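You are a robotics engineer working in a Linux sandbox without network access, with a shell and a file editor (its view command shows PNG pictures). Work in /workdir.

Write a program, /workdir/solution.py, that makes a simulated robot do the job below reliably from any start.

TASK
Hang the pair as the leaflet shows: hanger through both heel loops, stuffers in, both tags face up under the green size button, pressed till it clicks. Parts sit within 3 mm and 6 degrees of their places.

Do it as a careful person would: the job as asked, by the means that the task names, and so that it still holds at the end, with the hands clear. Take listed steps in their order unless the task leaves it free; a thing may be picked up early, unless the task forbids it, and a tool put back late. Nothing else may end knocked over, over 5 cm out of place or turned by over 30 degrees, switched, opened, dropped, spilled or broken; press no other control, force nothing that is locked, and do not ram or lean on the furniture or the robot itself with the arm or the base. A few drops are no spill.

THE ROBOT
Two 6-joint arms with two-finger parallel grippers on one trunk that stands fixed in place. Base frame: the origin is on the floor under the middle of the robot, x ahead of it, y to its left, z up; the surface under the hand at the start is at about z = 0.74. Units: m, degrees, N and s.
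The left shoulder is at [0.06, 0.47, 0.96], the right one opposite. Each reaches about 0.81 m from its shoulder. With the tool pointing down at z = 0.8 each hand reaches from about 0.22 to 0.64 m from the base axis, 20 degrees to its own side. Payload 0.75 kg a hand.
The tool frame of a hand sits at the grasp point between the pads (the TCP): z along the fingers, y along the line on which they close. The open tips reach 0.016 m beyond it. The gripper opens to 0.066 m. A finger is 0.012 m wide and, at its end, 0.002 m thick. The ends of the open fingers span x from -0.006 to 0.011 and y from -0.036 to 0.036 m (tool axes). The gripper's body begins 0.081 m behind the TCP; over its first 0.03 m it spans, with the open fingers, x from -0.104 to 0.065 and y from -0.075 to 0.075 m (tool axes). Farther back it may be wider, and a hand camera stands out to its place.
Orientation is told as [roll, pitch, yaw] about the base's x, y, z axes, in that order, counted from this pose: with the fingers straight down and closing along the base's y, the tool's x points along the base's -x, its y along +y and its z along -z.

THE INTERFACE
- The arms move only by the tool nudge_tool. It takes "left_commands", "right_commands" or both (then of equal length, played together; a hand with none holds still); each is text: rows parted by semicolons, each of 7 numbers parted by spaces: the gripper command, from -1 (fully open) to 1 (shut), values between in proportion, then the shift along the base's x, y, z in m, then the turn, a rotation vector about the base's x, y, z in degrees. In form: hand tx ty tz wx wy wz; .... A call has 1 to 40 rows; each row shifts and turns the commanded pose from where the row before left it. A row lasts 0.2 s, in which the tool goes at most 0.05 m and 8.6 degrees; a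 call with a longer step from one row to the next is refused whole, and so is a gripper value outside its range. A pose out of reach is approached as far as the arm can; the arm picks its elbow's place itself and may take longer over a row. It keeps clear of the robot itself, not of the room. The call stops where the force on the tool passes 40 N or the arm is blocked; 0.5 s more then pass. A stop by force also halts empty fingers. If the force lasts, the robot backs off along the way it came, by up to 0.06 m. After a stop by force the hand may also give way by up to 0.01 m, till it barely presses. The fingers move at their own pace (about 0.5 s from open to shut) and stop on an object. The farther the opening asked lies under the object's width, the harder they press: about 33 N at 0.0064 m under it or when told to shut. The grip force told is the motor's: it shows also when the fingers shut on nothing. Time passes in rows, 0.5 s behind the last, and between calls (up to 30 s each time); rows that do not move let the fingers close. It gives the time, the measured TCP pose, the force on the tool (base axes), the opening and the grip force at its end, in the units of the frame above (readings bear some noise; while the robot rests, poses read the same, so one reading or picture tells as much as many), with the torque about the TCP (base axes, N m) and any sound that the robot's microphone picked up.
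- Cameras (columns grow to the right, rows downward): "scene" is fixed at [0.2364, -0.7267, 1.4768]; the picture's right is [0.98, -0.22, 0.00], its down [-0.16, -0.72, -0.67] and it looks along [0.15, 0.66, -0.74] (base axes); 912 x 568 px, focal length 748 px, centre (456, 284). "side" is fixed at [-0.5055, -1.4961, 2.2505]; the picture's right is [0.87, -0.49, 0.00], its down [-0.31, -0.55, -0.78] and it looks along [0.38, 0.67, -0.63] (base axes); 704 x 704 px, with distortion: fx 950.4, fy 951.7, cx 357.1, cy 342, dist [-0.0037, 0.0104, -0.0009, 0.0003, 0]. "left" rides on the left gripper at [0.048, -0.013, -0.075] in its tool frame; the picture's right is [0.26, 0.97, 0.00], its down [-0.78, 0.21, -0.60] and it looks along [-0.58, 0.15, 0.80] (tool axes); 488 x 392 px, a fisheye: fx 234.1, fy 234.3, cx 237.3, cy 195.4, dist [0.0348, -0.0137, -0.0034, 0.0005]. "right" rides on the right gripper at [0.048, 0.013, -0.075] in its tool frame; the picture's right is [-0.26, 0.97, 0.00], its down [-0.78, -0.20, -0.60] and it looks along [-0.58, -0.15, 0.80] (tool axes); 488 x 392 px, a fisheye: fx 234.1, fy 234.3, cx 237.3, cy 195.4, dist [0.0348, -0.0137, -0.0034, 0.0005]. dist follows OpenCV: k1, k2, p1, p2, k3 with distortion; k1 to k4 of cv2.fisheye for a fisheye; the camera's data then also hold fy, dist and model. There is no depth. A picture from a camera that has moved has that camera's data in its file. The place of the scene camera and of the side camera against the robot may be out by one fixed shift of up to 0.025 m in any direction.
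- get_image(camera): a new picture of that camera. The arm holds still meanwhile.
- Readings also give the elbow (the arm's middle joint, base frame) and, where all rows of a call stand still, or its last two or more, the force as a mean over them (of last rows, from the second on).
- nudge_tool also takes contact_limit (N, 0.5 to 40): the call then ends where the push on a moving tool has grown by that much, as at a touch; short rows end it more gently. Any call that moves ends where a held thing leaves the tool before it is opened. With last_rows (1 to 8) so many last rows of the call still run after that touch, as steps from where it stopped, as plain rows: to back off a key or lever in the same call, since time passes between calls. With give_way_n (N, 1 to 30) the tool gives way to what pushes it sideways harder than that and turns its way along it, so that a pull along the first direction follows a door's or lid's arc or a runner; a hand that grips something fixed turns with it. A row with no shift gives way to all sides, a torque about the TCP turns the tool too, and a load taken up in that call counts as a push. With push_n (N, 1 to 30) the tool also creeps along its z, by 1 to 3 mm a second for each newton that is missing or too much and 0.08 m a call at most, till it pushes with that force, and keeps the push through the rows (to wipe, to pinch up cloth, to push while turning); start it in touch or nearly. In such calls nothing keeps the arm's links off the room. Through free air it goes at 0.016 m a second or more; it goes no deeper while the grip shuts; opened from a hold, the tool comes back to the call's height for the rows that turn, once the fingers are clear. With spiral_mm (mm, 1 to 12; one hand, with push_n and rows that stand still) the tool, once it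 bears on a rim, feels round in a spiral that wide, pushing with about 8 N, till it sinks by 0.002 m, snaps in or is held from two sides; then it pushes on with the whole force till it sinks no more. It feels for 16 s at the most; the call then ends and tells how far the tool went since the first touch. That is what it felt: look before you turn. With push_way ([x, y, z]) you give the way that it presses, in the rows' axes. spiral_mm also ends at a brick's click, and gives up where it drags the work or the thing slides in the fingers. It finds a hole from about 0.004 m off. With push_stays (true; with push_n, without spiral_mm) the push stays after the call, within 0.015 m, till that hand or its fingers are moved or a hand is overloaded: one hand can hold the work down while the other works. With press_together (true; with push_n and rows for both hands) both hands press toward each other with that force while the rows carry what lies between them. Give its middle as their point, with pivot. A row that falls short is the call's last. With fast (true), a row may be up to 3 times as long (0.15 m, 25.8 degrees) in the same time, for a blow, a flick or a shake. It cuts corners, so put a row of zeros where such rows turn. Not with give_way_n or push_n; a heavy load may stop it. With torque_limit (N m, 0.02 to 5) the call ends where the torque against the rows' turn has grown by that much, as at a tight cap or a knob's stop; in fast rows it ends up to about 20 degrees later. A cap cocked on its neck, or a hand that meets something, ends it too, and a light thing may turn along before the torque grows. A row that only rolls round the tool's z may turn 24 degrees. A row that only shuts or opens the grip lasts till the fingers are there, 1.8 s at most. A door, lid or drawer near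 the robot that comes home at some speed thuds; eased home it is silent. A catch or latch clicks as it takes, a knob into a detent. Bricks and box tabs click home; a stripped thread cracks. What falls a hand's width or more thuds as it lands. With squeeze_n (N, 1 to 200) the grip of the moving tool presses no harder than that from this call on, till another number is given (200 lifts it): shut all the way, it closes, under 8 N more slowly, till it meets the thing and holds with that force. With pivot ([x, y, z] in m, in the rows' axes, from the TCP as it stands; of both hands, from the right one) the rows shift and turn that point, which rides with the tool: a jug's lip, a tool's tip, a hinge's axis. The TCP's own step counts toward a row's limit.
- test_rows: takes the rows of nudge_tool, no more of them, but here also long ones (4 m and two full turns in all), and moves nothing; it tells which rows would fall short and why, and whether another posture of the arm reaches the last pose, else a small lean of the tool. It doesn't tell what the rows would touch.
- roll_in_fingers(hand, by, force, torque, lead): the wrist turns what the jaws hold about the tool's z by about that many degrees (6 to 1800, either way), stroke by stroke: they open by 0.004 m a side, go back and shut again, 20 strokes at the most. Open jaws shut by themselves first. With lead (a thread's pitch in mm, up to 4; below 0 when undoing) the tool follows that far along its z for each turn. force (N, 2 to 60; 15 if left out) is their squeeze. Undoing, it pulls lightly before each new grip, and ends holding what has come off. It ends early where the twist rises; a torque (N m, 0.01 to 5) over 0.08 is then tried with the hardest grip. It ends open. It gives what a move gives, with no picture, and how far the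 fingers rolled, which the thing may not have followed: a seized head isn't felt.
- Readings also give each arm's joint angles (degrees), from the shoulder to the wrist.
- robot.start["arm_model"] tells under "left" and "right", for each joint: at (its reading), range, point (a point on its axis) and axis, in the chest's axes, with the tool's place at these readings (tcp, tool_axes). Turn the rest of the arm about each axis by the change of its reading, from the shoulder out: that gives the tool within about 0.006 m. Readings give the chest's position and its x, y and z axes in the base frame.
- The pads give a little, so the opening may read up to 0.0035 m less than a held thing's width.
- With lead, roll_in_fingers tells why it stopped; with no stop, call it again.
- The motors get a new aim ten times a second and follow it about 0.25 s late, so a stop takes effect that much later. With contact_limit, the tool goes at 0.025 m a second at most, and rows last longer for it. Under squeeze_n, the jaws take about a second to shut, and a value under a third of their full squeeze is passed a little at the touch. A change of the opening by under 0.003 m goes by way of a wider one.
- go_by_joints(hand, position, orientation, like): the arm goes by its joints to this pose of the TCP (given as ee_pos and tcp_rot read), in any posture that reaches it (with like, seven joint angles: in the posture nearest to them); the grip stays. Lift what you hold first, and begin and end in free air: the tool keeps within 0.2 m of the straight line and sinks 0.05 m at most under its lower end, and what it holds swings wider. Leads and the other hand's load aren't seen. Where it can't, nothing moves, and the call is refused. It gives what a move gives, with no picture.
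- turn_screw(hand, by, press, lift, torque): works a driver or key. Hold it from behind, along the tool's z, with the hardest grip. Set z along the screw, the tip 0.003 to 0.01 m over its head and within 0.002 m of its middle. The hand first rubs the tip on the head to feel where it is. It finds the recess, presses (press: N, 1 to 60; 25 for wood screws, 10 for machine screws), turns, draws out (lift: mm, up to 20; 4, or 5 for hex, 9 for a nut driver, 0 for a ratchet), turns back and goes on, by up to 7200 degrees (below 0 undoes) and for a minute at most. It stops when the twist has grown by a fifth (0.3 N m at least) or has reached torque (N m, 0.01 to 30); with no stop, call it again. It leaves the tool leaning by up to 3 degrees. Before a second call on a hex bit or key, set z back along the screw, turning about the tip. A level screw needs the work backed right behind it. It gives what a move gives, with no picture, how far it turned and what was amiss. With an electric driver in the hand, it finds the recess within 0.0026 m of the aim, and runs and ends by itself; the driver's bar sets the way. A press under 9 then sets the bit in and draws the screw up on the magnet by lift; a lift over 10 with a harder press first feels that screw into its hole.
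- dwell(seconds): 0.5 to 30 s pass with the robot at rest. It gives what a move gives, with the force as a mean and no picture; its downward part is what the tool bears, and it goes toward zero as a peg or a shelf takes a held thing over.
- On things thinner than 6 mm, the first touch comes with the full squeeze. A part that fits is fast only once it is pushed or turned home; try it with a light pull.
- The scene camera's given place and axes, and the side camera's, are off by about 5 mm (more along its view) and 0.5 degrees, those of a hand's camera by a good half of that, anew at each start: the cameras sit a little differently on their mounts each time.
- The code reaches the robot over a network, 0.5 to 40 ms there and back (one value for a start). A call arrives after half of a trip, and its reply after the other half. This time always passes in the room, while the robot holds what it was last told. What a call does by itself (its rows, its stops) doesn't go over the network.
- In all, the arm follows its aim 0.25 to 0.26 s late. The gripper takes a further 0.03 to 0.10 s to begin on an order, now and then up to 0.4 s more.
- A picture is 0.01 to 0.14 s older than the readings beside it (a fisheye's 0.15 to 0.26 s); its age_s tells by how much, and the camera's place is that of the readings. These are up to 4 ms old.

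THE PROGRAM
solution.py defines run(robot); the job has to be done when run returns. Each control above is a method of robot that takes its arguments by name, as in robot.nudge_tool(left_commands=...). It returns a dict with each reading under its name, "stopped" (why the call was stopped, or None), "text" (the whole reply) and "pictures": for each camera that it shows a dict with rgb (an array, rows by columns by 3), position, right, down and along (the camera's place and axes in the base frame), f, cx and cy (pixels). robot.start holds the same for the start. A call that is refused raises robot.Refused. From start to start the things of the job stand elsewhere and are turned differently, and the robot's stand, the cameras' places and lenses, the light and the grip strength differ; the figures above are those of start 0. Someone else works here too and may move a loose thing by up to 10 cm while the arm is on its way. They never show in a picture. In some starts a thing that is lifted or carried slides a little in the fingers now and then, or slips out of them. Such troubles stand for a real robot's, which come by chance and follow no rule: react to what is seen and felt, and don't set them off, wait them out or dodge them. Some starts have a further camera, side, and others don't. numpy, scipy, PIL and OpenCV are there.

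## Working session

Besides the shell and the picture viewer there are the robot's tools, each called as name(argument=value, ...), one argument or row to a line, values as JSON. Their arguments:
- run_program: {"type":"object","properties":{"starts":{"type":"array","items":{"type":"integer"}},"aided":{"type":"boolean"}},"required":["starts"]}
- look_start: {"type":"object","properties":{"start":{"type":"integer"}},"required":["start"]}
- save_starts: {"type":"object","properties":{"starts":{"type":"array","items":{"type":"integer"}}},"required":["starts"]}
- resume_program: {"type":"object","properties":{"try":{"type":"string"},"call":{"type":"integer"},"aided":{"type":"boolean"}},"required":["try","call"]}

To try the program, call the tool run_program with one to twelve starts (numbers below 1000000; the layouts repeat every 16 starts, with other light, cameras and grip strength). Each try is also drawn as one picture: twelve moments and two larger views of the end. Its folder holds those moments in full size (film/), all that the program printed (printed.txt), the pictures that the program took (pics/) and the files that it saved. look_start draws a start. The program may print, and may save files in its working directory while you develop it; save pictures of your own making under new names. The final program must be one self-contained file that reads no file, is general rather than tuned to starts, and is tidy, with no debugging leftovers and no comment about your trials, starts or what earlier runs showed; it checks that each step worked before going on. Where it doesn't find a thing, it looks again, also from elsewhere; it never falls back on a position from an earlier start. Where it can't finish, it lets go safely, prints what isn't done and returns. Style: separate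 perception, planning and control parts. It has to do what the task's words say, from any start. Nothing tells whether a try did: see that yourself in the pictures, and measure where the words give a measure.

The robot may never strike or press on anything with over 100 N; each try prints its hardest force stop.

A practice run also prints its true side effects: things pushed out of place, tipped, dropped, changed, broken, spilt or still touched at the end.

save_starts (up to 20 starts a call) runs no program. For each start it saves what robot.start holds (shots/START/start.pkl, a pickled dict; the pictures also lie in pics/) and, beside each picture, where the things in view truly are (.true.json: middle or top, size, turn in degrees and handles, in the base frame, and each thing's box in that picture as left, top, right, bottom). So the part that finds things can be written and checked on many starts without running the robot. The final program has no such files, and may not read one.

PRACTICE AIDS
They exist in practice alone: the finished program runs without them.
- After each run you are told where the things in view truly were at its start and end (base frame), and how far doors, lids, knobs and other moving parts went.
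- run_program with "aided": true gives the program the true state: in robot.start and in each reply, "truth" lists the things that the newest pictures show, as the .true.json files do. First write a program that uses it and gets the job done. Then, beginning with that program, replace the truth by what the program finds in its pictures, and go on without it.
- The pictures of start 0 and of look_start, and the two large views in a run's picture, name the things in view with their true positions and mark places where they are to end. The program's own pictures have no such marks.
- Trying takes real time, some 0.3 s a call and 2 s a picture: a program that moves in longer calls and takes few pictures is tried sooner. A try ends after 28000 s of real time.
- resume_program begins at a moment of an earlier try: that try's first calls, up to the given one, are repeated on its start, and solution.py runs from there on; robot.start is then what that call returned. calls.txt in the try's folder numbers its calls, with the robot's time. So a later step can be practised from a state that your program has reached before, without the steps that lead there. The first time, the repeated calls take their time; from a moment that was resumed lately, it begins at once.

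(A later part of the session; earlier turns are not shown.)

```bash
cd /workdir && cat src/40_belief.py && cat dev/debug.py
```

```text
# ======================================================================================
# Perception: one Gaussian estimate of arms, cameras and things
# ======================================================================================

def sigmas(shift, turn):
    """Six standard deviations from millimetres and degrees, each one number or three."""
    return np.r_[np.broadcast_to(shift, 3) * MM, np.broadcast_to(turn, 3) * DEG]


def carry(pose):
    """Maps the twist of a frame, in its own axes, to that of a frame fixed to it at this pose."""
    return np.kron(np.eye(2), pose[:3, :3].T) @ lever(pose[:3, 3])


def spread_about(pivot, sigma):
    """The covariance of a frame's twist, from deviations about a pivot pose given in that frame."""
    matrix = carry(inverse(pivot))
    return matrix @ np.diag(np.square(sigma)) @ matrix.T


class Belief:
    """An error-state Kalman filter over frames; each frame owns six of its slots."""

    def __init__(self):
        self.frames = []
        self.covariance = np.zeros((0, 0))

    def add(self, item, sigma):
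        size = len(self.covariance)
        self.covariance = np.pad(self.covariance, (0, 6))
        self.covariance[size:, size:] = np.diag(np.square(sigma))
        self.frames.append(item)
        return slice(size, size + 6)

    def spread(self, rows):
        return rows @ self.covariance @ rows.T

    def observe(self, rows, information, pull, noise):
        """Takes in evidence on the twist rows @ error, which is itself off by the noise."""
        cross = self.covariance @ rows.T
        gain = cross @ np.linalg.inv(np.eye(len(rows)) + information @ (rows @ cross + noise))
        self.covariance = self.covariance - gain @ information @ cross.T
        self.covariance = (self.covariance + self.covariance.T) / 2
        error = gain @ pull
        for item in self.frames:
            item.correct(error[item.slots])

    def fade(self, slots, keep, sigma):
        """Scales what is known of some slots by keep and adds fresh noise."""
        keep = np.broadcast_to(keep, 6)
        self.covariance[slots] *= keep[:, None]
        self.covariance[:, slots] *= keep
        self.covariance[slots, slots] += np.diag(np.square(sigma))


class Frame:
    """A pose relative to a parent (None for the room), with its error in its own axes."""

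    def __init__(self, belief, local, sigma, parent=None):
        self.belief, self.local, self.parent = belief, local, parent
        self.slots = belief.add(self, sigma)

    @property
    def pose(self):
        return self.local if self.parent is None else self.parent.pose @ self.local

    def correct(self, error):
        self.local = self.local @ frame(error[:3], rot(error[3:]))

    def rows(self):
        """The frame's twist for each slot of the belief."""
        rows = np.zeros((6, len(self.belief.covariance)))
        rows[:, self.slots] = np.eye(6)
        return rows if self.parent is None else rows + carry(self.local) @ self.parent.rows()

    def rows_from(self, other):
        """The same for its twist against another frame."""
        if other is None:
            return self.rows()
        return self.rows() - carry(inverse(other.pose) @ self.pose) @ other.rows()

    def loosen(self, spread):
        self.belief.covariance[self.slots, self.slots] += spread

    def reset(self, local, sigma, parent=None):
        self.local, self.parent = local, parent
        self.belief.fade(self.slots, 0.0, sigma)

    def attach(self, parent):
        """From now on the frame moves with this parent."""
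        change = np.eye(len(self.belief.covariance))
        change[self.slots] = self.rows_from(parent)
        self.belief.covariance = self.belief.spread(change)
        self.local = self.pose if parent is None else inverse(parent.pose) @ self.pose
        self.parent = parent


class Joints(Frame):
    """The tool's pose by the joint readings and the estimated offsets of the joints."""

    def __init__(self, belief, linkage, readings):
        super().__init__(belief, None, np.array([1.0, 1.2, 1.5, 3.0, 3.0, 3.0]) * DEG)
        self.linkage, self.readings, self.offsets = linkage, readings, np.zeros(6)

    @property
    def pose(self):
        return self.linkage.forward(self.readings + self.offsets)

    def correct(self, error):
        self.offsets = self.offsets + error

    def rows(self):
        rows = np.zeros((6, len(self.belief.covariance)))
        rows[:, self.slots] = (np.kron(np.eye(2), self.pose[:3, :3].T)
                               @ self.linkage.jacobian(self.readings + self.offsets))
        return rows


class Tool(Frame):
    """A hand's true pose: that of its joints, and a small error that changes with the posture."""

    SIGMA = sigmas(1.6, 0.45)

    def __init__(self, belief, hand, reply):
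        self.hand, self.linkage = hand, Linkage(hand)
        self.joints = Joints(belief, self.linkage, self.linkage.solve(read_pose(reply, hand)))
        super().__init__(belief, np.eye(4), self.SIGMA, self.joints)
        self.gap = reply[hand + "_finger_gap"]
        self.camera = Frame(belief, camera_mount(hand), sigmas(3.0, 0.25), self)
        self.finger_looks = self.finger_fits = 0

    def read(self, pose):
        """Takes a new reading of the tool's pose."""
        readings = self.linkage.solve(pose)
        keep = math.exp(-np.linalg.norm(readings - self.joints.readings) / (60 * DEG))
        self.joints.readings = readings
        self.local = frame(keep * self.local[:3, 3], rot(keep * rotvec(self.local[:3, :3])))
        self.belief.fade(self.slots, keep, self.SIGMA * math.sqrt(1 - keep * keep))

    def readings_for(self, poses):
        """What the joints will read when the tool truly is at these poses."""
        return self.linkage.solve(poses @ inverse(self.local)) - self.joints.offsets

    def pose_at(self, readings):
        return self.linkage.forward(readings + self.joints.offsets) @ self.local

    def fingers(self, meshes):
        """The fingers as bodies in the tool frame."""
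        return [(mesh, frame((0, side * self.gap / 2, 0))) for mesh, side in zip(meshes, (-1, 1))]


class Thing(Frame):
    """A part in the room.  It is `found` while the pictures bear its pose out; once lost, it is
    first looked for at its `leads`, each a parent and a pose on it."""

    def __init__(self, belief, kind):
        super().__init__(belief, np.eye(4), np.zeros(6))
        self.kind, self.found, self.leftness = kind, False, 0.0
        self.leads, self.may_have_toppled = [], False

    @property
    def name(self):
        return self.kind.name

    @property
    def held(self):
        return isinstance(self.parent, Tool)

    @property
    def middle(self):
        return apply(self.pose, self.kind.mesh.centre)

    def leeway(self):
        """The covariance of what may happen to it between two looks: a slide or a push."""
        if self.held:
            return spread_about(inverse(self.local) @ frame(FINGERTIP), sigmas((3, 0.8, 3), (2, 5, 2)))
        return self.level_spread(sigmas((5, 5, 0.5), (0.8, 0.8, 6)))

    def level_spread(self, sigma):
        """The covariance of deviations that are told about its middle in the room's axes."""
        return spread_about(frame(self.kind.mesh.centre, self.pose[:3, :3].T), sigma)

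    def jolted(self):
        """Leads for a thing that may have been jolted: in its place, higher up, or tipped some way."""
        middle = frame(self.kind.mesh.centre)
        tips = [middle @ frame((0, 0, 0), rot(18 * DEG * np.array(axis))) @ inverse(middle)
                for axis in ((0, 0, 0), (1, 0, 0), (-1, 0, 0), (0, 1, 0), (0, -1, 0))]
        return [(self.parent, self.local)] + [(self.parent, raised(self.local @ tip, 8 * MM)) for tip in tips]

    def settle(self, parent, stance):
        """The thing has been let go, and lies on its parent as high and as tilted as the stance."""
        self.attach(parent)
        self.local = settled(self.local, stance)
        self.loosen(self.level_spread(sigmas((0.7, 0.7, 0.3), (0.5, 0.5, 1))))




# ---------------- development hooks (not part of the final file) ----------------
import pickle as _pk, time as _tm, traceback as _tb, sys as _sys
np.set_printoptions(suppress=True, linewidth=200, precision=2)
_ONLY = None
_LOG = open('log.txt', 'w') if __name__ != 'sol' else None
_ST = {'clock': 0.0, 'pic': 0, 'call': 0, 'truth': None}
_KINDS = {k.name: k for k in [v for v in list(globals().values()) if isinstance(v, Kind)] + OTHER_BUTTONS}
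def _log(*a):
    print('%6.1f' % _ST['clock'], *a, file=_LOG, flush=True)
class _Proxy:
    def __init__(s, r): s.r = r; s.start = r.start; s.Refused = r.Refused
    def nudge_tool(s, **k):
        rep = s.r.nudge_tool(**k); _ST['clock'] = rep['clock']; _ST['call'] += 1; _ST['last'] = rep
        extra = [l[:160] for l in rep['text'].split('\n') if l and not l.startswith(('left', 'right', 'clock', 'chest', 'taken', 'stops so far', 'stopped in'))]
        if extra or rep['stopped']: _log('   TEXT', rep['stopped'], extra)
        return rep
    def go_by_joints(s, **k):
        _ST['call'] += 1
        try: rep = s.r.go_by_joints(**k)
        except s.Refused as e: _log('   GOREFUSED', str(e)[:150]); raise
        _ST['clock'] = rep['clock']; _ST['last'] = rep
        if rep['stopped']: _log('   GOSTOP', rep['stopped'])
        return rep
    def get_image(s, **k):
        rep = s.r.get_image(**k); _ST['pic'] += 1; _ST['call'] += 1; _ST['data'] = rep['pictures'][k['camera']]; _ST['truth'] = rep.get('truth'); return rep
def _state(sc):
    fr = sc.belief.frames
    return dict(cov=np.float32(sc.belief.covariance) if False else sc.belief.covariance.copy(), frames=[dict(local=f.local, parent=fr.index(f.parent) if f.parent is not None else None,
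        **{k: getattr(f, k) for k in ('readings', 'offsets', 'gap', 'found', 'leftness', 'finger_fits', 'finger_looks', 'may_have_toppled') if hasattr(f, k)}, kind=f.kind.name if hasattr(f, 'kind') else None) for f in fr],
        bare=np.packbits(sc.table.bare), strange=np.packbits(sc.table.strange), cams=list(sc.cameras))
def _wrap(cls, name):
    def deco(fn):
        old = getattr(cls, name)
        setattr(cls, name, lambda s, *a, **k: fn(old, s, *a, **k))
    return deco
_CEN = {'light blue trainer': 82.3, 'studded hanger': -25.7, 'kraft tag': -19.9, 'barcode tag': -19.9}
if _LOG:
    os.makedirs('st', exist_ok=True)
    @_wrap(Job, 'look')
    def _(old, s, camera, *watched):
        before = _state(s.scene); t0 = _tm.process_time(); out = old(s, camera, *watched); d = dict(_ST['data'])
        d['rgb'] = cv2.imencode('.png', d['rgb'])[1]
        _pk.dump(dict(before=before, after=_state(s.scene), camera=camera, data=d, truth=_ST['truth'], watched=[s.scene.things.index(t) for t in watched]), open('st/%03d.pkl' % _ST['pic'], 'wb'))
        _log('  pic', _ST['pic'], 'call', _ST['call'], camera, '%.1fs' % (_tm.process_time() - t0), ' '.join('%s%s:%.2f/%d/%.0f%s' % ('*' * (t in watched), t.name[:3], x.fit.merit, x.fit.count, x.fit.surprise, '' if x.good else '!!' if x.refuted else '!') for t, x in out.items() if x.fit.count or t in watched))
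        for t in watched:
            if t.held:
                g = s.__dict__.get('_grasp'); e = twist_between(inverse(g.pose), t.local); tip = FINGERTIP - t.local[:3, 3]
                _log('     in hand', (e[:3] + np.cross(e[3:], tip)) / MM, e[3:] / DEG, 'gap %.1f' % (t.parent.gap / MM))
        return out
    @_wrap(Arm, 'follow')
    def _(old, s, path, learn=True):
        q0 = s.readings
        try: old(s, path, learn)
        finally:
            e = twist_between(s.tool.pose_at(path[-1]), s.tool.pose); m = twist_between(s.tool.pose_at(q0), s.tool.pose_at(path[-1]))
            _log('    mv', s.hand[0], 'n%d %.1fmm' % (len(path), np.linalg.norm(m[:3]) / MM), 'err', np.round(e[:3] / MM, 1), np.round(e[3:] / DEG, 1), 'dq', np.clip((path[-1] - q0) / DEG, -9, 9), 'qe', (s.readings - path[-1]) / DEG, 'trim', s.trim[:, 1:3].ravel() / DEG, 'el %.0f' % (s.readings[2] / DEG), 'F', _ST['last'][s.hand + '_contact_force'])
    @_wrap(Arm, 'push_down')
    def _(old, s, f):
        p = s.tool.pose; old(s, f); e = twist_between(p, s.tool.pose); _log('    push', f, e[:3] / MM, e[3:] / DEG, _ST['last'][s.hand + '_contact_force'])
    @_wrap(Arm, 'shut')
    def _(old, s, f):
        old(s, f); _log('  shut', f, 'gap %.1f' % (s.tool.gap / MM), _ST['last'][s.hand + '_gripper_force'])
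    @_wrap(Job, 'steer')
    def _(old, s, arm, aim, *a):
        try: old(s, arm, aim, *a)
        finally: e = twist_between(aim(), arm.tool.pose); _log('   steered', e[:3] / MM, e[3:] / DEG)
    @_wrap(Job, 'carry_out')
    def _(old, s, c, step):
        T = c.grasp.pose; s._grasp = c.grasp
        msg = 'CARRY %s %s %s tip %s lean %.0f%s roll %.0f cost %.1f from %s %.0f to %s %.0f call %d' % (c.thing.name, c.tool.hand, 'final' if c.goal.base else 'aside', np.round(apply(T, FINGERTIP) / MM), math.degrees(math.acos(min(1, -T[2, 2]))), 'c' if T[2, 0] < -1e-3 else 'b', math.degrees(math.asin(T[2, 1])), c.cost, np.round(c.thing.pose[:3, 3] / MM), yaw_of(c.thing.pose) / DEG, np.round(c.goal.pose[:3, 3] / MM), yaw_of(c.goal.pose) / DEG, _ST['call'])
        _log(msg)
        old(s, c, step)
        m = c.goal.miss(c.thing); _log('PLACED', c.thing.name, '%.1f mm %.1f %.1f deg' % (m[0] / MM, m[1] / DEG, m[2] / DEG), (inverse(c.goal.pose) @ c.thing.pose)[:3, 3] / MM)
    @_wrap(Scene, 'discover')
    def _(old, s, thing, cams):
        r = old(s, thing, cams); _log('  discover', thing.name, cams, r, np.round(thing.pose[:3, 3] / MM), '%.0f' % (yaw_of(thing.pose) / DEG), 'tilt %.0f' % (tilt_of(thing.pose) / DEG)); return r
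    @_wrap(Job, 'bring')
    def _(old, s, arm, thing, goal, check):
        try: old(s, arm, thing, goal, check)
        except Setback as e: _log('  BRINGFAIL', e); raise
        m = goal.miss(thing); _log('  brought', thing.name, '%.1f mm %.1f %.1f deg' % (m[0] / MM, m[1] / DEG, m[2] / DEG), (inverse(goal.pose) @ thing.pose)[:3, 3] / MM, 'el %.0f' % (arm.readings[2] / DEG))
    @_wrap(Job, 'advance')
    def _(old, s, step):
        try: old(s, step)
        except Setback as e: _log('SETBACK', step.kind.name, ':', e); raise
    @_wrap(Job, 'unload')
    def _(old, s, arm, thing, step):
        _log('UNLOAD', thing.name)
        try: old(s, arm, thing, step)
        except Setback as e: _log('UNLOADFAIL', e); raise
    @_wrap(Scene, 'refind_load')
    def _(old, s, tool):
        r = old(s, tool); _log('  REFIND', r); return r
    if _ONLY:
        _ls = leaflet_steps
        leaflet_steps = lambda: [x for i, x in enumerate(_ls()) if i in _ONLY]
    _run = run
    def run(robot):
        try: _run(_Proxy(robot))
        except Exception: _log('EXC', _tb.format_exc()); print(_tb.format_exc()[-300:])
        _log('END cpu %.0f pics %d calls %d' % (_tm.process_time(), _ST['pic'], _ST['call']))
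```

```bash
cd /workdir && cat src/30_camera.py
```

```text
# ======================================================================================
# Perception: pictures and the edges of models in them
# ======================================================================================

def shade_features(rgb):
    """Log brightness (weighted down, as shading changes it) and two log colour ratios."""
    logs = np.log(np.asarray(rgb, np.float32) + 14)
    return logs @ np.float32([[0.13, 0.71, -0.41], [0.19, -0.71, -0.41], [0.07, 0.0, 0.82]])


PALETTE_FEATURES = shade_features(list(PALETTE.values()))


class Picture:
    """An image with its lens model; points are given in the camera's frame."""

    def __init__(self, data):
        self.rgb = np.ascontiguousarray(data["rgb"])
        self.smooth = cv2.GaussianBlur(self.rgb.astype(np.float32), (0, 0), 0.6)
        self.features = shade_features(self.smooth)
        self.coarse_features = cv2.pyrDown(self.features)
        self.height, self.width = self.rgb.shape[:2]
        self.focal = np.array([data["f"], data.get("fy", data["f"])])
        self.centre = np.array([data["cx"], data["cy"]])
        self.fisheye = data.get("model") == "fisheye"
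        self.dist = np.array(data.get("dist", np.zeros(5)), float)
        axes = np.array([data["right"], data["down"], data["along"]], float).T
        self.told_pose = frame(data["position"], orthonormal(axes))
        # From close by, a button's side looks as light as its top.
        self.looks = np.arange(len(MATERIAL))
        self.looks[MATERIAL["green"]] = MATERIAL["lit green" if self.fisheye else "green"]

    def _bend(self, angle):
        k, square = self.dist, angle * angle
        return 1 + square * (k[0] + square * (k[1] + square * (k[2] + square * k[3])))

    def _distort(self, plane):
        (x, y), k = plane.T, self.dist
        square = x * x + y * y
        gain = 1 + square * (k[0] + square * (k[1] + square * k[4]))
        return np.c_[x * gain + 2 * k[2] * x * y + k[3] * (square + 2 * x * x),
                     y * gain + k[2] * (square + 2 * y * y) + 2 * k[3] * x * y]

    def project(self, points):
        if self.fisheye:
            radius = np.hypot(points[:, 0], points[:, 1]) + 1e-12
            angle = np.minimum(np.arctan2(radius, points[:, 2]), 1.5)
            plane = points[:, :2] * (angle * self._bend(angle) / radius)[:, None]
        else:
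            plane = points[:, :2] / np.maximum(points[:, 2:], 1e-3)
            plane = self._distort(np.clip(plane, -1.5, 1.5))
        return plane * self.focal + self.centre

    def rays(self, pixels):
        bent = (np.asarray(pixels, float) - self.centre) / self.focal
        if self.fisheye:
            radius = np.hypot(bent[:, 0], bent[:, 1]) + 1e-12
            angle = radius
            for _ in range(4):
                angle = radius / self._bend(angle)
            return np.c_[bent * (np.sin(angle) / radius)[:, None], np.cos(angle)]
        plane = bent
        for _ in range(3):
            plane = plane + bent - self._distort(plane)
        return unit(np.c_[plane, np.ones(len(plane))])

    def shows(self, pixels, margin=4):
        inside = np.all((pixels > margin) & (pixels < (self.width - margin, self.height - margin)), 1)
        if self.fisheye:
            inside &= np.linalg.norm(pixels - self.centre, axis=1) < 1.03 * self.focal[0] - margin
        return inside

    def colours(self, pixels):
        """Colours at a 2-D array of pixel places."""
        return cv2.remap(self.smooth, np.float32(pixels), None, cv2.INTER_LINEAR,
                         borderMode=cv2.BORDER_REPLICATE)


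def cast(rays, bodies, ground):
    """Depth and material that rays from the camera meet.  Bodies are (mesh, pose) in the
    camera's frame, ground is the pose of the table's plane."""
    slope = rays @ ground[:3, 2]
    depth = np.where(slope < -0.05, (ground[:3, 3] @ ground[:3, 2]) / np.minimum(slope, -0.05), 9.0)
    material = np.where(depth < 9.0, MATERIAL["table"], MATERIAL["unknown"])
    for mesh, pose in bodies:
        centre = apply(pose, mesh.centre)
        near = np.flatnonzero(centre @ centre - np.maximum(rays @ centre, 0) ** 2 < mesh.radius ** 2)
        eye = inverse(pose)[:3, 3]
        heights = mesh.normals @ eye - mesh.offsets
        front = np.flatnonzero(heights > 1e-7)
        if not len(near) or not len(front):
            continue
        corners = (mesh.vertices - eye)[mesh.faces[front]]
        walls = np.float32(unit(np.cross(np.roll(corners, -1, axis=1), corners)).transpose(1, 2, 0))
        for chunk in np.array_split(near, 1 + len(near) * len(front) // 60000):
            local = np.float32(rays[chunk] @ pose[:3, :3])
            inside = np.minimum(np.minimum(local @ walls[0], local @ walls[1]), local @ walls[2])
            ray, face = np.divmod(np.flatnonzero(inside > -1e-7), len(front))
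            face = front[face]
            reach = heights[face] / np.maximum(-np.sum(local[ray] * mesh.normals[face], 1), 1e-9)
            order = np.argsort(-reach)
            ray, face, reach = chunk[ray[order]], face[order], reach[order]
            closer = reach < depth[ray]
            depth[ray[closer]] = reach[closer]
            material[ray[closer]] = mesh.materials[face[closer]]
    return depth, material


class Outline:
    """Points along the edges of one body that should show as a change of material."""

    def __init__(self, picture, body, bodies, ground, spacing=2.0, most=260):
        mesh, pose = body
        front = mesh.normals @ inverse(pose)[:3, 3] > mesh.offsets
        one, other = front[mesh.edge_faces.T]
        edges = mesh.edges[(one != other) | (mesh.marked & one)]
        ends = apply(pose, mesh.vertices)[edges]
        lengths = np.linalg.norm(np.diff(unit(ends), axis=1)[:, 0], axis=1) * picture.focal[0]
        run = np.cumsum(lengths)
        marks = np.arange(0.3, run[-1], max(spacing, run[-1] / (4 * most)))
        index = np.searchsorted(run, marks)
        share = (1 - (run[index] - marks) / lengths[index])[:, None]
        points = ends[index, 0] * (1 - share) + ends[index, 1] * share
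        pixels = picture.project(points)
        keep = np.flatnonzero(picture.shows(pixels))
        along = unit(ends[index, 1] - ends[index, 0])
        normals = unit(picture.project(points + 1e-4 * along) - pixels) @ [[0, 1], [-1, 0]]
        depth, _ = cast(unit(points[keep]), bodies, ground)
        keep = keep[depth > np.linalg.norm(points[keep], axis=1) - 0.7 * MM]
        sides = np.vstack([pixels[keep] - 1.3 * normals[keep], pixels[keep] + 1.3 * normals[keep]])
        pairs = picture.looks[cast(picture.rays(sides), bodies, ground)[1]].reshape(2, -1).T
        useful = np.flatnonzero((pairs[:, 0] != pairs[:, 1]) & np.all(pairs != MATERIAL["unknown"], 1))
        if len(useful) > most:
            useful = useful[np.linspace(0, len(useful) - 1, most).astype(int)]
        keep = keep[useful]
        self.picture, self.pairs = picture, pairs[useful]
        self.points = apply(inverse(pose), points[keep])
        self.pixels, self.normals = pixels[keep], normals[keep]
        self.offsets = self.strengths = None

    def __len__(self):
        return len(self.points)

    def scan(self, reach):
        """Finds, across each edge, how well every place matches the expected contrast."""
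        steps = np.arange(-reach - 2, reach + 3)
        lines = self.pixels[:, None] + steps[:, None] * self.normals[:, None]
        along = 0.8 * (self.normals @ [[0, 1], [-1, 0]])[:, None]
        colours = (self.picture.colours(lines - along) + self.picture.colours(lines + along)) / 2
        features = shade_features(colours)
        change = features[:, 2:] - features[:, :-2]
        expected = PALETTE_FEATURES[self.pairs[:, 1]] - PALETTE_FEATURES[self.pairs[:, 0]]
        size = np.linalg.norm(expected, axis=1)[:, None]
        match = np.maximum(np.sum(change * unit(expected)[:, None], axis=2), 0)
        agreement = match / (np.linalg.norm(change, axis=2) + 1e-6)
        quality = (agreement ** 2 * np.tanh(match / (0.03 + 0.25 * size)))[:, 1:-1]
        slope = np.linalg.norm(colours[:, 2:] - colours[:, :-2], axis=2)
        before, peak, after = slope[:, :-2], slope[:, 1:-1], slope[:, 2:]
        crest = (peak >= before) & (peak > after)
        self.offsets = steps[2:-2] + np.where(
            crest, 0.5 * (after - before) / np.maximum(2 * peak - before - after, 1e-6), 0)
        self.strengths = quality * crest
        return self

    def moved(self, pose):
        """How far each point has gone across its edge with the body at this pose."""
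        return np.sum((self.picture.project(apply(pose, self.points)) - self.pixels) * self.normals, 1)

    def matches(self, pose, width):
        """Misfit in pixels of each point to its likeliest edge, and the weight of that."""
        gaps = self.offsets - self.moved(pose)[:, None]
        weights = self.strengths * np.exp(-0.5 * (gaps / width) ** 2)
        best = np.argmax(weights, axis=1)[:, None]
        return np.take_along_axis(gaps, best, 1)[:, 0], np.take_along_axis(weights, best, 1)[:, 0]

    def gradient(self, pose):
        """Pixels across each edge for a twist of the body in its own frame."""
        points = apply(pose, self.points)
        base = self.picture.project(points)
        across = np.array([np.sum((self.picture.project(points + 1e-5 * axis) - base) * self.normals, 1)
                           for axis in pose[:3, :3].T]).T / 1e-5
        return np.c_[across, np.cross(self.points, across)]

    def shift_scores(self, reach, coarse=1):
        """Mean edge match of the outline for every shift up to reach steps of coarse pixels."""
        features = self.picture.coarse_features if coarse > 1 else self.picture.features
        size = (2 * reach + 1, 2 * reach + 1)
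        total = np.zeros(size, np.float32)
        chosen = np.linspace(0, len(self) - 1, min(len(self), 110)).astype(int)
        for pixel, normal, pair in zip(self.pixels[chosen] / coarse, self.normals[chosen], self.pairs[chosen]):
            a, b = (cv2.getRectSubPix(features, size, tuple(map(float, pixel + s * normal)))
                    for s in (-1.3, 1.3))
            expected = PALETTE_FEATURES[pair[1]] - PALETTE_FEATURES[pair[0]]
            contrast = math.sqrt(expected @ expected)
            change = b - a
            match = np.maximum(change.reshape(-1, 3) @ (expected / contrast), 0).reshape(size)
            agreement = match * match / (np.einsum("ijk,ijk->ij", change, change) + 1e-9)
            total += agreement * np.tanh(match / (0.04 + 0.3 * contrast))
        return total / len(chosen)


GOOD_MATCH, SURE_MATCH = 0.27, 0.45


@dataclass
class View:
    """A picture and what is expected in it, in the camera's frame."""
    picture: Picture
    ground: np.ndarray
    bodies: list

    def outline(self, mesh, pose):
        return Outline(self.picture, (mesh, pose), self.bodies + [(mesh, pose)], self.ground)


class EdgeFit:
    """The pose of a mesh that best matches a picture, given the covariance `spread` of a guess.

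    `information` and `pull` are the picture's evidence on the twist from the guess, `score` is
    the mean match of the `count` visible edge points, `surprise` the twist's squared distance."""

    FEWEST = 14

    def __init__(self, view, mesh, guess, spread, roughness, start=np.zeros(6)):
        self.view, self.mesh, self.guess, self.spread = view, mesh, guess, spread
        self.twist, self.score, self.surprise = start, 0.0, 0.0
        self.information, self.pull = np.zeros((6, 6)), np.zeros(6)
        self.pixel = np.linalg.norm(apply(guess, mesh.centre)) / view.picture.focal[0]
        self.slack = roughness / self.pixel
        self.outline = view.outline(mesh, self.pose)
        self.width, self.other_starts = 1.0, []

    @property
    def pose(self):
        return self.guess @ frame(self.twist[:3], rot(self.twist[3:]))

    @property
    def count(self):
        return len(self.outline)

    @property
    def merit(self):
        """The score, less what few points may score by chance."""
        return self.score - 0.6 / math.sqrt(self.count + 1)

    def _blurs(self, spread):
        """The main twists of a covariance, and how many pixels the edges move with each."""
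        values, vectors = np.linalg.eigh(spread)
        root = vectors * np.sqrt(np.maximum(values, 0))
        _, pixels, ways = np.linalg.svd(self.outline.gradient(self.pose) @ root, full_matrices=False)
        return ways @ root.T, pixels / math.sqrt(self.count)

    def search(self):
        """Slides the outline over the picture to where it matches best, and notes from where
        else to start for the twists that no sliding makes up for."""
        if self.count < self.FEWEST:
            return self
        self.width = np.linalg.norm(self._blurs(self.spread)[1])
        if self.width < 1.5:
            return self
        middle = self.outline.points.mean(axis=0)
        pixels = self.view.picture.project(apply(self.pose, middle + 1e-5 * np.eye(4, 3, -1)))
        slope = (pixels[1:] - pixels[0]).T / 1e-5 @ lever(middle)[:3]
        scatter = slope @ self.spread @ slope.T + np.eye(2)
        gain = self.spread @ slope.T @ np.linalg.inv(scatter)
        twists, blurs = self._blurs(self.spread - gain @ slope @ self.spread)
        self.width = np.linalg.norm(blurs)
        self.other_starts = [times * twist for times in (1.2, -1.2, 2.4, -2.4)
                             for twist, blur in zip(twists[:2], blurs) if abs(times) * blur > 3.5]
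        reach = 3 * math.sqrt(np.linalg.eigvalsh(scatter)[1])
        coarse = 2 if reach > 14 and self.mesh.radius / self.pixel > 28 else 1
        reach = int(min(reach / coarse + 1, 45))
        scores = cv2.GaussianBlur(self.outline.shift_scores(reach, coarse), (0, 0),
                                  float(np.clip(0.4 * self.width / coarse, 0.5, 2.0)))
        shifts = coarse * (np.argwhere(np.ones_like(scores))[:, ::-1] - reach)
        merit = scores.ravel() * np.exp(-0.02 * np.sum((shifts @ np.linalg.inv(scatter)) * shifts, axis=1))
        self.twist, self.score = self.twist + gain @ shifts[np.argmax(merit)], merit.max()
        return self

    def refine(self):
        """Draws the edges onto those of the picture, with an ever narrower window."""
        narrowest = max(1.0, self.slack)
        width = float(np.clip(1.3 * self.width, 1.6 * narrowest, 8.0))
        while self.count >= self.FEWEST:
            if np.abs(self.outline.moved(self.pose)).mean() > 1.5:
                self.outline = self.view.outline(self.mesh, self.pose)
                if self.count < self.FEWEST:
                    break
            self.outline.scan(int(2 * width + 3))
            for _ in range(2):
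                self._step(width)
            if width == narrowest:
                self.score = self.outline.matches(self.pose, width)[1].mean()
                self.surprise = self.twist @ np.linalg.solve(self.spread, self.twist)
                return self
            width = max(narrowest, width / 1.5)
        self.score = 0.0
        return self

    def _step(self, width):
        """One Gauss-Newton step.  Each kind of edge may be biased, as blur and glare shift it."""
        gaps, weights = self.outline.matches(self.pose, width)
        gradient = self.outline.gradient(self.pose)
        low, high = self.outline.pairs.T
        kinds = np.minimum(low, high) * len(MATERIAL) + np.maximum(low, high)
        biases = (kinds[:, None] == np.unique(kinds)) * np.sign(high - low)[:, None]
        columns = np.c_[gradient, biases * math.hypot(0.25, 0.5 * self.slack)]
        weighted = columns.T * (weights / (0.8 * width) ** 2)
        normal, pull = weighted @ columns, weighted @ (gaps + gradient @ self.twist)
        hidden = normal[:6, 6:] @ np.linalg.inv(normal[6:, 6:] + np.eye(len(pull) - 6))
        self.information = normal[:6, :6] - hidden @ normal[6:, :6]
        self.pull = pull[:6] - hidden @ pull[6:]
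        self.twist = self.spread @ np.linalg.solve(np.eye(6) + self.information @ self.spread, self.pull)


def best_fit(view, mesh, guess, spread, roughness):
    """Fits from further starts until one fit is sure."""
    best = EdgeFit(view, mesh, guess, spread, roughness).search().refine()
    for start in list(best.other_starts):
        if best.merit > SURE_MATCH:
            break
        fit = EdgeFit(view, mesh, guess, spread, roughness, start).search().refine()
        best = max(best, fit, key=lambda one: one.merit - 0.003 * one.surprise)
    return best
```

```bash
cd /workdir && cat src/45_detect.py && sed -n 1,186p src/25_parts.py && cat dev/ed.py dev/sm.sh dev/lg.sh
```

```text
# ======================================================================================
# Perception: finding things by their colours
# ======================================================================================

class Grid:
    """Square cells over the part of the table that the arms reach."""

    LOW, HIGH = np.array([0.1, -0.8]), np.array([0.9, 0.8])

    def __init__(self, cell):
        self.cell = cell
        self.shape = tuple(np.round((self.HIGH - self.LOW) / cell).astype(int))

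    def centres(self, z):
        return level(self.LOW + (np.argwhere(np.ones(self.shape)) + 0.5) * self.cell, z)

    def index(self, points):
        cells = np.clip(((points[..., :2] - self.LOW) / self.cell).astype(int), 0, np.array(self.shape) - 1)
        return cells[..., 0], cells[..., 1]


SEARCH_GRID = Grid(4 * MM)


def label_materials(view, camera):
    """The likeliest material of each pixel, with the colours taken relative to the table's;
    'unknown' where a body of the view covers it."""
    picture = view.picture
    rows, columns = np.mgrid[1:picture.height:3, 1:picture.width:3]
    pixels = np.c_[columns.ravel(), rows.ravel()]
    rays = picture.rays(pixels)
    depth, material = cast(rays, view.bodies, view.ground)
    covered = (material != MATERIAL["table"]) | ~picture.shows(pixels, 0)
    hits = apply(camera, rays * depth[:, None])
    ahead = ~covered & (np.abs(hits[:, 0] - 0.5) < 0.3) & (np.abs(hits[:, 1]) < 0.6)
    table = PALETTE_FEATURES[MATERIAL["table"]]
    sample = np.vstack([picture.features[rows, columns].reshape(-1, 3)[ahead], table])
    greenest = sample[sample[:, 1] <= np.percentile(sample[:, 1], 35)]
    shade = np.float32([0.55, 1, 1])
    features = (picture.features - np.median(greenest, axis=0) + table).reshape(-1, 3) * shade
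    palette = PALETTE_FEATURES[:MATERIAL["unknown"]] * shade
    closeness = features @ palette.T - 0.5 * np.sum(palette ** 2, axis=1)
    labels = np.uint8(np.argmax(closeness, axis=1).reshape(picture.height, picture.width))
    covered = cv2.resize(np.float32(covered.reshape(rows.shape)), labels.shape[::-1])
    labels[covered > 0] = MATERIAL["unknown"]
    return labels


def seen_from_above(picture, camera, labels, z):
    """The labels of a picture laid on the level plane at that height."""
    points = apply(inverse(camera), SEARCH_GRID.centres(z))
    pixels = picture.project(points)
    shown = picture.shows(pixels) & (points[:, 2] > 0.03)
    laid = np.full(len(points), MATERIAL["unknown"], np.uint8)
    laid[shown] = labels[tuple(np.int32(pixels[shown, ::-1] + 0.5).T)]
    return laid.reshape(SEARCH_GRID.shape)


def colour_spots(picture, camera, labels, kind, most):
    """Places on the table where a patch of the kind's colours and size stands out."""
    size = np.ptp(kind.mesh.vertices, axis=0)
    z = TABLE_Z + 0.6 * size[2]
    laid = seen_from_above(picture, camera, labels, z)
    mask = np.float32(np.isin(laid, [MATERIAL[colour] for colour in kind.colours]))
    blur = 0.4 * math.sqrt(size[0] * size[1]) / SEARCH_GRID.cell
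    response = cv2.GaussianBlur(mask, (0, 0), blur) - cv2.GaussianBlur(mask, (0, 0), 2.5 * blur)
    peaks = (response == cv2.dilate(response, np.ones((int(3 * blur) | 1,) * 2))) & (response > 0.08)
    spots = SEARCH_GRID.centres(TABLE_Z)[peaks.ravel()]
    spots = spots[np.argsort(-response[peaks])]
    return spots[(spots[:, 0] > DECK_EDGE - 0.02) & (spots[:, 0] < 0.8)][:most]


def fit_at_spot(view, camera, mesh, roughness, stance, period, spot):
    """The best fit of a mesh that lies in a stance near a spot, turned any way."""
    turns = math.ceil(period * mesh.radius / max(min(0.025, 0.6 * mesh.radius), 0.2 * mesh.radius))
    sigma = sigmas((5 + 0.15 * mesh.radius / MM,) * 2 + (1,), (0.5, 0.5, 0.5 * period / turns / DEG))
    spread = spread_about(frame(mesh.centre, stance[:3, :3].T), sigma) + 1e-12 * np.eye(6)
    centred = flat(*-apply(stance, mesh.centre)[:2]) @ stance
    fits = [EdgeFit(view, mesh, inverse(camera) @ flat(*spot, yaw) @ centred, spread, roughness).search()
            for yaw in np.arange(turns) * period / turns]
    fits.sort(key=lambda fit: -fit.score)
    return max((fit.refine() for fit in fits[:4]), key=lambda fit: fit.merit)


class TableMap:
    """Which cells of the table have been seen bare, and which always behind something strange."""

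    TALLEST = 0.3

    def __init__(self):
        self.bare = np.zeros(SEARCH_GRID.shape, bool)
        self.strange = np.zeros(SEARCH_GRID.shape, bool)

    def add(self, picture, camera, labels):
        laid = seen_from_above(picture, camera, labels, TABLE_Z)
        bare = np.isin(laid, [MATERIAL[name] for name in ("table", "green", "lit green")])
        self.bare |= cv2.erode(np.uint8(bare), np.ones((3, 3))) > 0
        self.strange |= ~bare & (laid != MATERIAL["unknown"])

    def support(self):
        """The cells that belong to the table's top."""
        if not self.bare.any():
            return self.bare
        _, patches, stats, _ = cv2.connectedComponentsWithStats(np.uint8(self.bare))
        cells = np.argwhere(patches == 1 + np.argmax(stats[1:, cv2.CC_STAT_AREA]))
        return cv2.fillConvexPoly(np.zeros(self.bare.shape, np.uint8), cv2.convexHull(cells[:, ::-1]), 1) > 0

    def heights(self):
        """A cautious height for whatever else stands on the table or behind it."""
        beyond_edge = np.maximum.accumulate(self.support(), axis=0)
        blocked = cv2.morphologyEx(np.uint8(self.strange & ~self.bare & beyond_edge), cv2.MORPH_OPEN, np.ones((5, 5)))
        _, patches, stats, _ = cv2.connectedComponentsWithStats(blocked)
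        tall = np.minimum(self.TALLEST, 2 * SEARCH_GRID.cell * np.sqrt(stats[:, cv2.CC_STAT_AREA]))
        return TABLE_Z + np.where(patches > 0, tall[patches], 0)


# ======================================================================================
# Models: the parts (millimetres)
# ======================================================================================

def finger_mesh(side, material, grow=0.0):
    """One finger in the tool frame, with its tip at y = 0."""
    sections = [(15.0, -1.4, 8.7, 0.0, 1.4), (-38.3, -20.7, 19.2, 5.4, 24.8),
                (-46.1, -23.5, 26.2, 6.2, 26.3), (-50.2, -25.0, 27.5, 6.6, 26.3),
                (-58.6, -28.1, 24.0, 7.4, 26.3)]
    rings = [level([(back - grow, side * (inner - grow)), (front + grow, side * (inner - grow)),
                    (front + grow, side * (outer + grow)), (back - grow, side * (outer + grow))], z)
             for z, back, front, inner, outer in sections]
    rings[0][:, 2] += grow
    return Mesh([loft(rings, material), box(-24, 26, side * 3, side * 26, -90, -53, "unknown")])


def hand_mesh():
    """The gripper's rail, its rear housing, the camera and the wrist, in the tool frame."""
    return Mesh([box(-36, 26, -76, 76, -108, -81, "unknown"), box(-116, -36, -28, 28, -140, -90, "unknown"),
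                 box(26, 66, -25, 25, -102, -72, "unknown"), box(-45, 38, -38, 38, -235, -104, "unknown")])


def jig_mesh():
    """Origin on the table under the middle of the pins, x toward the shoes."""
    base = [(-92, -60), (-2.4, -60), (-2.4, 60), (-92, 60)]
    lofts = [loft([level(base, 0), level(base, 5.3)], ["unknown", "table", "metal"]),
             box(-71.6, -12.6, -19.4, 19.4, 5.3, 62, "blue"),
             box(-82, 6.7, -24, 24, 62, 70, "white")]
    for side in (-1, 1):
        lofts += [box(-41, -15.3, side * 24.2, side * 50, 62, 74, "white"),
                  turned(0, side * 13, [(2.6, 70.01), (2.6, 78), (1.2, 81)], "steel", 10)]
    return Mesh(lofts)


def hanger_mesh():
    """Origin under the plate between its holes, x toward the bar."""
    plate = np.array([(17, 0), (17, 13), (17, 22.1), (8, 22.1), (3, 22.1), (-6, 22.1), (-9.3, 17.4),
                      (-12.7, 12.8), (-16, 8.1), (-16, 0), (-3.5, 0), (3.5, 0)])
    hole = np.roll(oval(0, 13, 3.15, size=12), 1, axis=0)
    hook = [(-56 - 13 * math.sin(a), 13 * math.cos(a) - 13) for a in np.linspace(0, math.pi, 9)]
    lofts = [prism(mirrored([(-16, 8.1), (-38, 8.1), (-44, 2.5)]), 0, 4, "black"),
             tube([(18, -60, 2), (18, 60, 2)], 1.9, "black"),
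             tube(level([(-43, 0)] + hook + [(-50.2, -26)], 2), 1.9, "black", size=6),
             turned(-28.1, 0, [(3.4, 4), (3.4, 14.4), (1.6, 18)], "black", 10)]
    for side in (-1, 1):
        lofts += [pierced(plate * (1, side), hole * (1, side), 0, 4, "black"),
                  turned(18, side * 60, [(1.9, 0.7), (1.9, 6.2)], "black", 8)]
    return Mesh(lofts)


def tag_mesh(material):
    """Origin under the hole, the tail toward -x."""
    outline = mirrored([(9.2, 4), (9.2, 17.8), (7, 20), (0, 20), (-12, 20), (-46.7, 20), (-48.9, 17.8)])
    lofts = [pierced(outline, oval(0, 0, 4.3, size=14), 0, 1, material)]
    if material == "kraft":
        lofts.append(prism(oval(-24.8, 0, 13.3, size=20), 1, 1.05, "print"))
    else:
        lofts.append(box(-31, -21, -13.5, 13.5, 1, 1.05, "steel"))
    return Mesh(lofts)


def rest_mesh():
    """The board with the pedestals of the tags and the hanger."""
    return Mesh([box(-39.8, 39.8, -130, 130, 0, 7.7, "wood"), box(-20, 20, -45, -25, 7.7, 22, "wood"),
                 box(-20, 20, -110, -90, 7.7, 22, "wood"), box(-36, 30, 57, 73, 7.7, 22, "wood")])


def button_mesh(side, top):
    return Mesh([turned(0, 0, [(9.3, 0), (9.3, 15.4), (8.5, 16)], [side, side, top, top])])


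def stuffer_mesh():
    """Origin under the middle, x along the longer width."""
    profile = [(3.5, 0), (0, 4.2), (0, 57), (1.3, 61.3), (4.9, 64)]
    return Mesh([loft([level(oval(0, 0, 19.8 - inset, 15.4 - inset, 2.38, 20), z)
                       for inset, z in profile], "pulp")])


# The left shoe's skin: rings from the sole up over the collar and down to the insole.  A row
# holds a ring's Fourier terms: x in cos 0..3, sin 1..2; y in sin 1..4, cos 0..2; z in cos 0..4.
SHOE_X = [(88.5, 83.1, 1.4, -1.5, -0.5, -0.3), (86.7, 84.0, 1.7, 1.0, -1.3, -0.1),
          (88.3, 82.4, -0.2, 0.3, -0.6, 0.1), (86.2, 77.9, -0.3, 2.1, -1.1, 0.3),
          (69.3, 67.1, 2.4, -1.7, -0.5, 0.3), (57.2, 48.0, -1.1, 0.6, 0.4, -0.1),
          (47.2, 38.0, 0.6, -2.0, 0.0, -0.4), (44.4, 37.1, -0.8, -1.6, -0.9, -0.3),
          (42.7, 34.4, 0.8, -1.1, 0.2, -0.2), (44.9, 30.0, 2.3, 0.9, 0.1, 0.3),
          (48.0, 31.5, 0.0, -1.5, 0.0, 0.0)]
SHOE_Y = [(32.7, 6.1, 5.7, -1.6, -1.0, 0.7, 0.8), (38.3, 2.5, 7.1, -1.7, 0.2, -0.4, -1.2),
          (36.1, 2.0, 6.6, -2.2, 0.3, -0.6, -1.1), (34.9, 1.1, 5.0, -2.9, 0.0, -0.3, -1.6),
          (34.1, 3.5, 5.7, 1.0, 0.3, 0.2, -1.1), (29.8, 2.1, 7.9, 0.8, 0.1, -0.1, -0.2),
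          (28.1, -0.7, 0.8, -0.6, 0.2, 0.2, 0.2), (28.5, 0.5, 1.1, 0.2, -0.1, 0.3, -0.1),
          (23.3, 1.4, 1.1, 0.2, -0.1, -0.2, 0.3), (21.2, 0.9, 2.2, 0.4, -0.3, 0.0, -0.2),
          (21.6, 0.0, 2.4, 0.0, 0.0, 0.0, 0.0)]
SHOE_Z = [(3.2, 4.6, 1.6, 0.2, 0.2), (5.7, 2.3, 2.9, 1.8, 1.0), (19.5, -2.5, 3.1, 1.2, 0.1),
          (30.2, -3.0, 7.8, -2.8, -2.7), (39.4, 2.1, 3.7, 0.0, 0.4), (60.8, -1.6, -2.0, -2.4, 0.8),
          (66.6, 5.0, 7.2, -1.3, -2.0), (68.5, 6.9, 9.5, 1.0, -1.7), (73.7, 3.7, 7.1, 1.4, -1.3),
          (69.6, 4.3, 8.1, 0.9, -0.7), (20.0, 0.0, 0.0, 0.0, 0.0)]
SHOE_LOOP = [(4.9, 43.6), (4.1, 60.6), (-3.5, 67.6), (-6.4, 70.4), (-7.1, 77.0), (-2.6, 82.2),
             (3.4, 81.6), (6.6, 77.4), (7.7, 69.6), (8.4, 58.1)]
SHOE_STRAP = [(93.0, -30.5, 35.2), (92.6, -30.6, 60.3), (93.7, -18.1, 73.2), (96.6, 0.9, 75.1),
              (94.2, 20.6, 71.5), (91.6, 32.2, 59.2), (91.9, 34.9, 37.1)]


def shoe_mesh(side):
    """Origin on the table under the heel loop, x toward the toe; side is 1 for the left shoe."""
    size = 28
    angles = np.outer(np.arange(5), np.arange(size)) * 2 * math.pi / size
    cos, sin = np.cos(angles), np.sin(angles)
    rings = np.stack([SHOE_X @ np.r_[cos[:4], sin[1:3]], side * (SHOE_Y @ np.r_[sin[1:], cos[:3]]),
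                      SHOE_Z @ cos], axis=-1)

    def heel(width, rear, front, border=1):
        return [rear if k < width else "unknown" if k < width + border else front
                for k in np.abs(np.arange(size) + 0.5 - size / 2)]

    collar = heel(10, "purple", "cloth")
    skin = loft(rings, ["unknown", "sole", "sole", heel(4, "purple", "cloth", 3), "cloth", "cloth", "cloth",
                        collar, collar, collar, heel(10, "lining", "unknown"), "lining"])
    path = np.array(SHOE_LOOP)
    out = unit(np.gradient(path, axis=0)) @ [[0, 0.5], [-0.5, 0]]
    loop = loft([[(a[0], -4.8, a[1]), (a[0], 4.8, a[1]), (b[0], 4.8, b[1]), (b[0], -4.8, b[1])]
                 for a, b in zip(path + out, path - out)], "cloth")
    path = np.array(SHOE_STRAP) * (1, side, 1)
    out = unit((path - (0, 0, 30)) * (0, 1, 1))
    half = 9 * ((1, 0, 0) - 0.38 * out * np.maximum(out[:, 2:], 0.3))
    strap = loft(np.stack([path - half, path + half, path + half - 5 * out, path - half - 5 * out], 1), "cloth")
    return Mesh([skin, loop, strap])


@dataclass(eq=False)
class Kind:
    """A sort of thing: its shape, the materials to look for, the turn after which it looks the
    same, how far the shape may be off the real one, how high its axis is if it lies on its side, and
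    how much less well than others it stands out from the table."""
    name: str
    mesh: Mesh
    colours: tuple
    period: float = 2 * math.pi
    roughness: float = 0.25 * MM
    lying_height: float = 0.0
    faintness: float = 0.0
    skin: np.ndarray = field(init=False)
    hull: np.ndarray = field(init=False)

    def __post_init__(self):
        self.skin = self.mesh.surface(1.5 * MM)
        self.hull = self.mesh.surface(max(4 * MM, self.mesh.radius / 12))

    def stances(self):
        """The poses in which it rests on a level surface, each with the turn that leaves it alike."""
        lying = frame(self.lying_height * UP, rot_x(math.pi / 2)), math.pi
        return [(np.eye(4), self.period)] + [lying] * (self.lying_height > 0)


ROUND = 1e-6
JIG = Kind("jig", jig_mesh(), ("blue", "white", "metal"), roughness=0.35 * MM)
REST = Kind("rest", rest_mesh(), ("wood", "kraft"), roughness=0.5 * MM)
HANGER = Kind("hanger", hanger_mesh(), ("black",))
KRAFT_TAG = Kind("kraft tag", tag_mesh("kraft"), ("kraft",))
BARCODE_TAG = Kind("barcode tag", tag_mesh("white"), ("white",))
LEFT_SHOE = Kind("left shoe", shoe_mesh(1), ("cloth", "purple", "lining"), roughness=0.5 * MM)
RIGHT_SHOE = Kind("right shoe", shoe_mesh(-1), ("cloth", "purple", "lining"), roughness=0.5 * MM)
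STUFFER = Kind("stuffer", stuffer_mesh(), ("pulp",), period=math.pi, lying_height=15.4 * MM)
BUTTON = Kind("green button", button_mesh("green", "lit green"), ("green", "lit green"), period=ROUND,
              lying_height=9.3 * MM, faintness=0.11)
OTHER_BUTTONS = [Kind(colour + " button", button_mesh(colour, colour), (colour,), period=ROUND)
                 for colour in ("yellow", "red")]
SHOES, TAGS = (LEFT_SHOE, RIGHT_SHOE), (KRAFT_TAG, BARCODE_TAG)

FINGERS = [finger_mesh(side, "black") for side in (-1, 1)]
FINGER_MASKS = [finger_mesh(side, "unknown", grow=0.5) for side in (-1, 1)]
HAND = hand_mesh()

# The robot's own deck, which overhangs the table.
DECK_EDGE, DECK_TOP = 0.18, 0.835
DECK = Mesh([box(-200, DECK_EDGE / MM, -600, 600, 785, DECK_TOP / MM, "unknown")])


def place(x, y, z, yaw=0):
    """A level pose given in millimetres and degrees."""
    return flat(x * MM, y * MM, z * MM, yaw * DEG)


# Where the rest offers its parts.
ON_REST = {HANGER: place(17.1, 65, 22), KRAFT_TAG: place(20, -35.3, 22), BARCODE_TAG: place(20, -100.3, 22)}


def sub(f,a,b,n=1):
    p='/workdir/'+(f if '/' in f else 'src/'+f); s=open(p).read(); assert s.count(a)>=1,(f,a[:60]); assert n==0 or s.count(a)==1,('many',f,a[:60]); open(p,'w').write(s.replace(a,b))
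def between(f,a,b,new):
    p='/workdir/'+(f if '/' in f else 'src/'+f); s=open(p).read(); assert s.count(a)==1,(f,a,s.count(a)); i=s.index(a); j=s.index(b,i+1) if b else len(s); open(p,'w').write(s[:i]+new+s[j:])
#!/bin/bash
for d in "$@"; do echo "== $d"; grep -E "SETBACK|PLACED|CARRY|EXC|BRING|UNLOAD|brought|REFIND|END|TEXT|GOREF|GOSTOP|FALLEN" /workdir/runs/$d/log.txt | cut -c1-${W:-160} | head -${N:-60}; done
#!/bin/bash
# lg.sh run t0 t1
awk -v a=$2 -v b=$3 '$1+0>=a && $1+0<=b' /workdir/runs/$1/log.txt | sed 's/ dq .* el / el /; s/  */ /g; s/\[ /[/g' | cut -c1-${W:-170}
```

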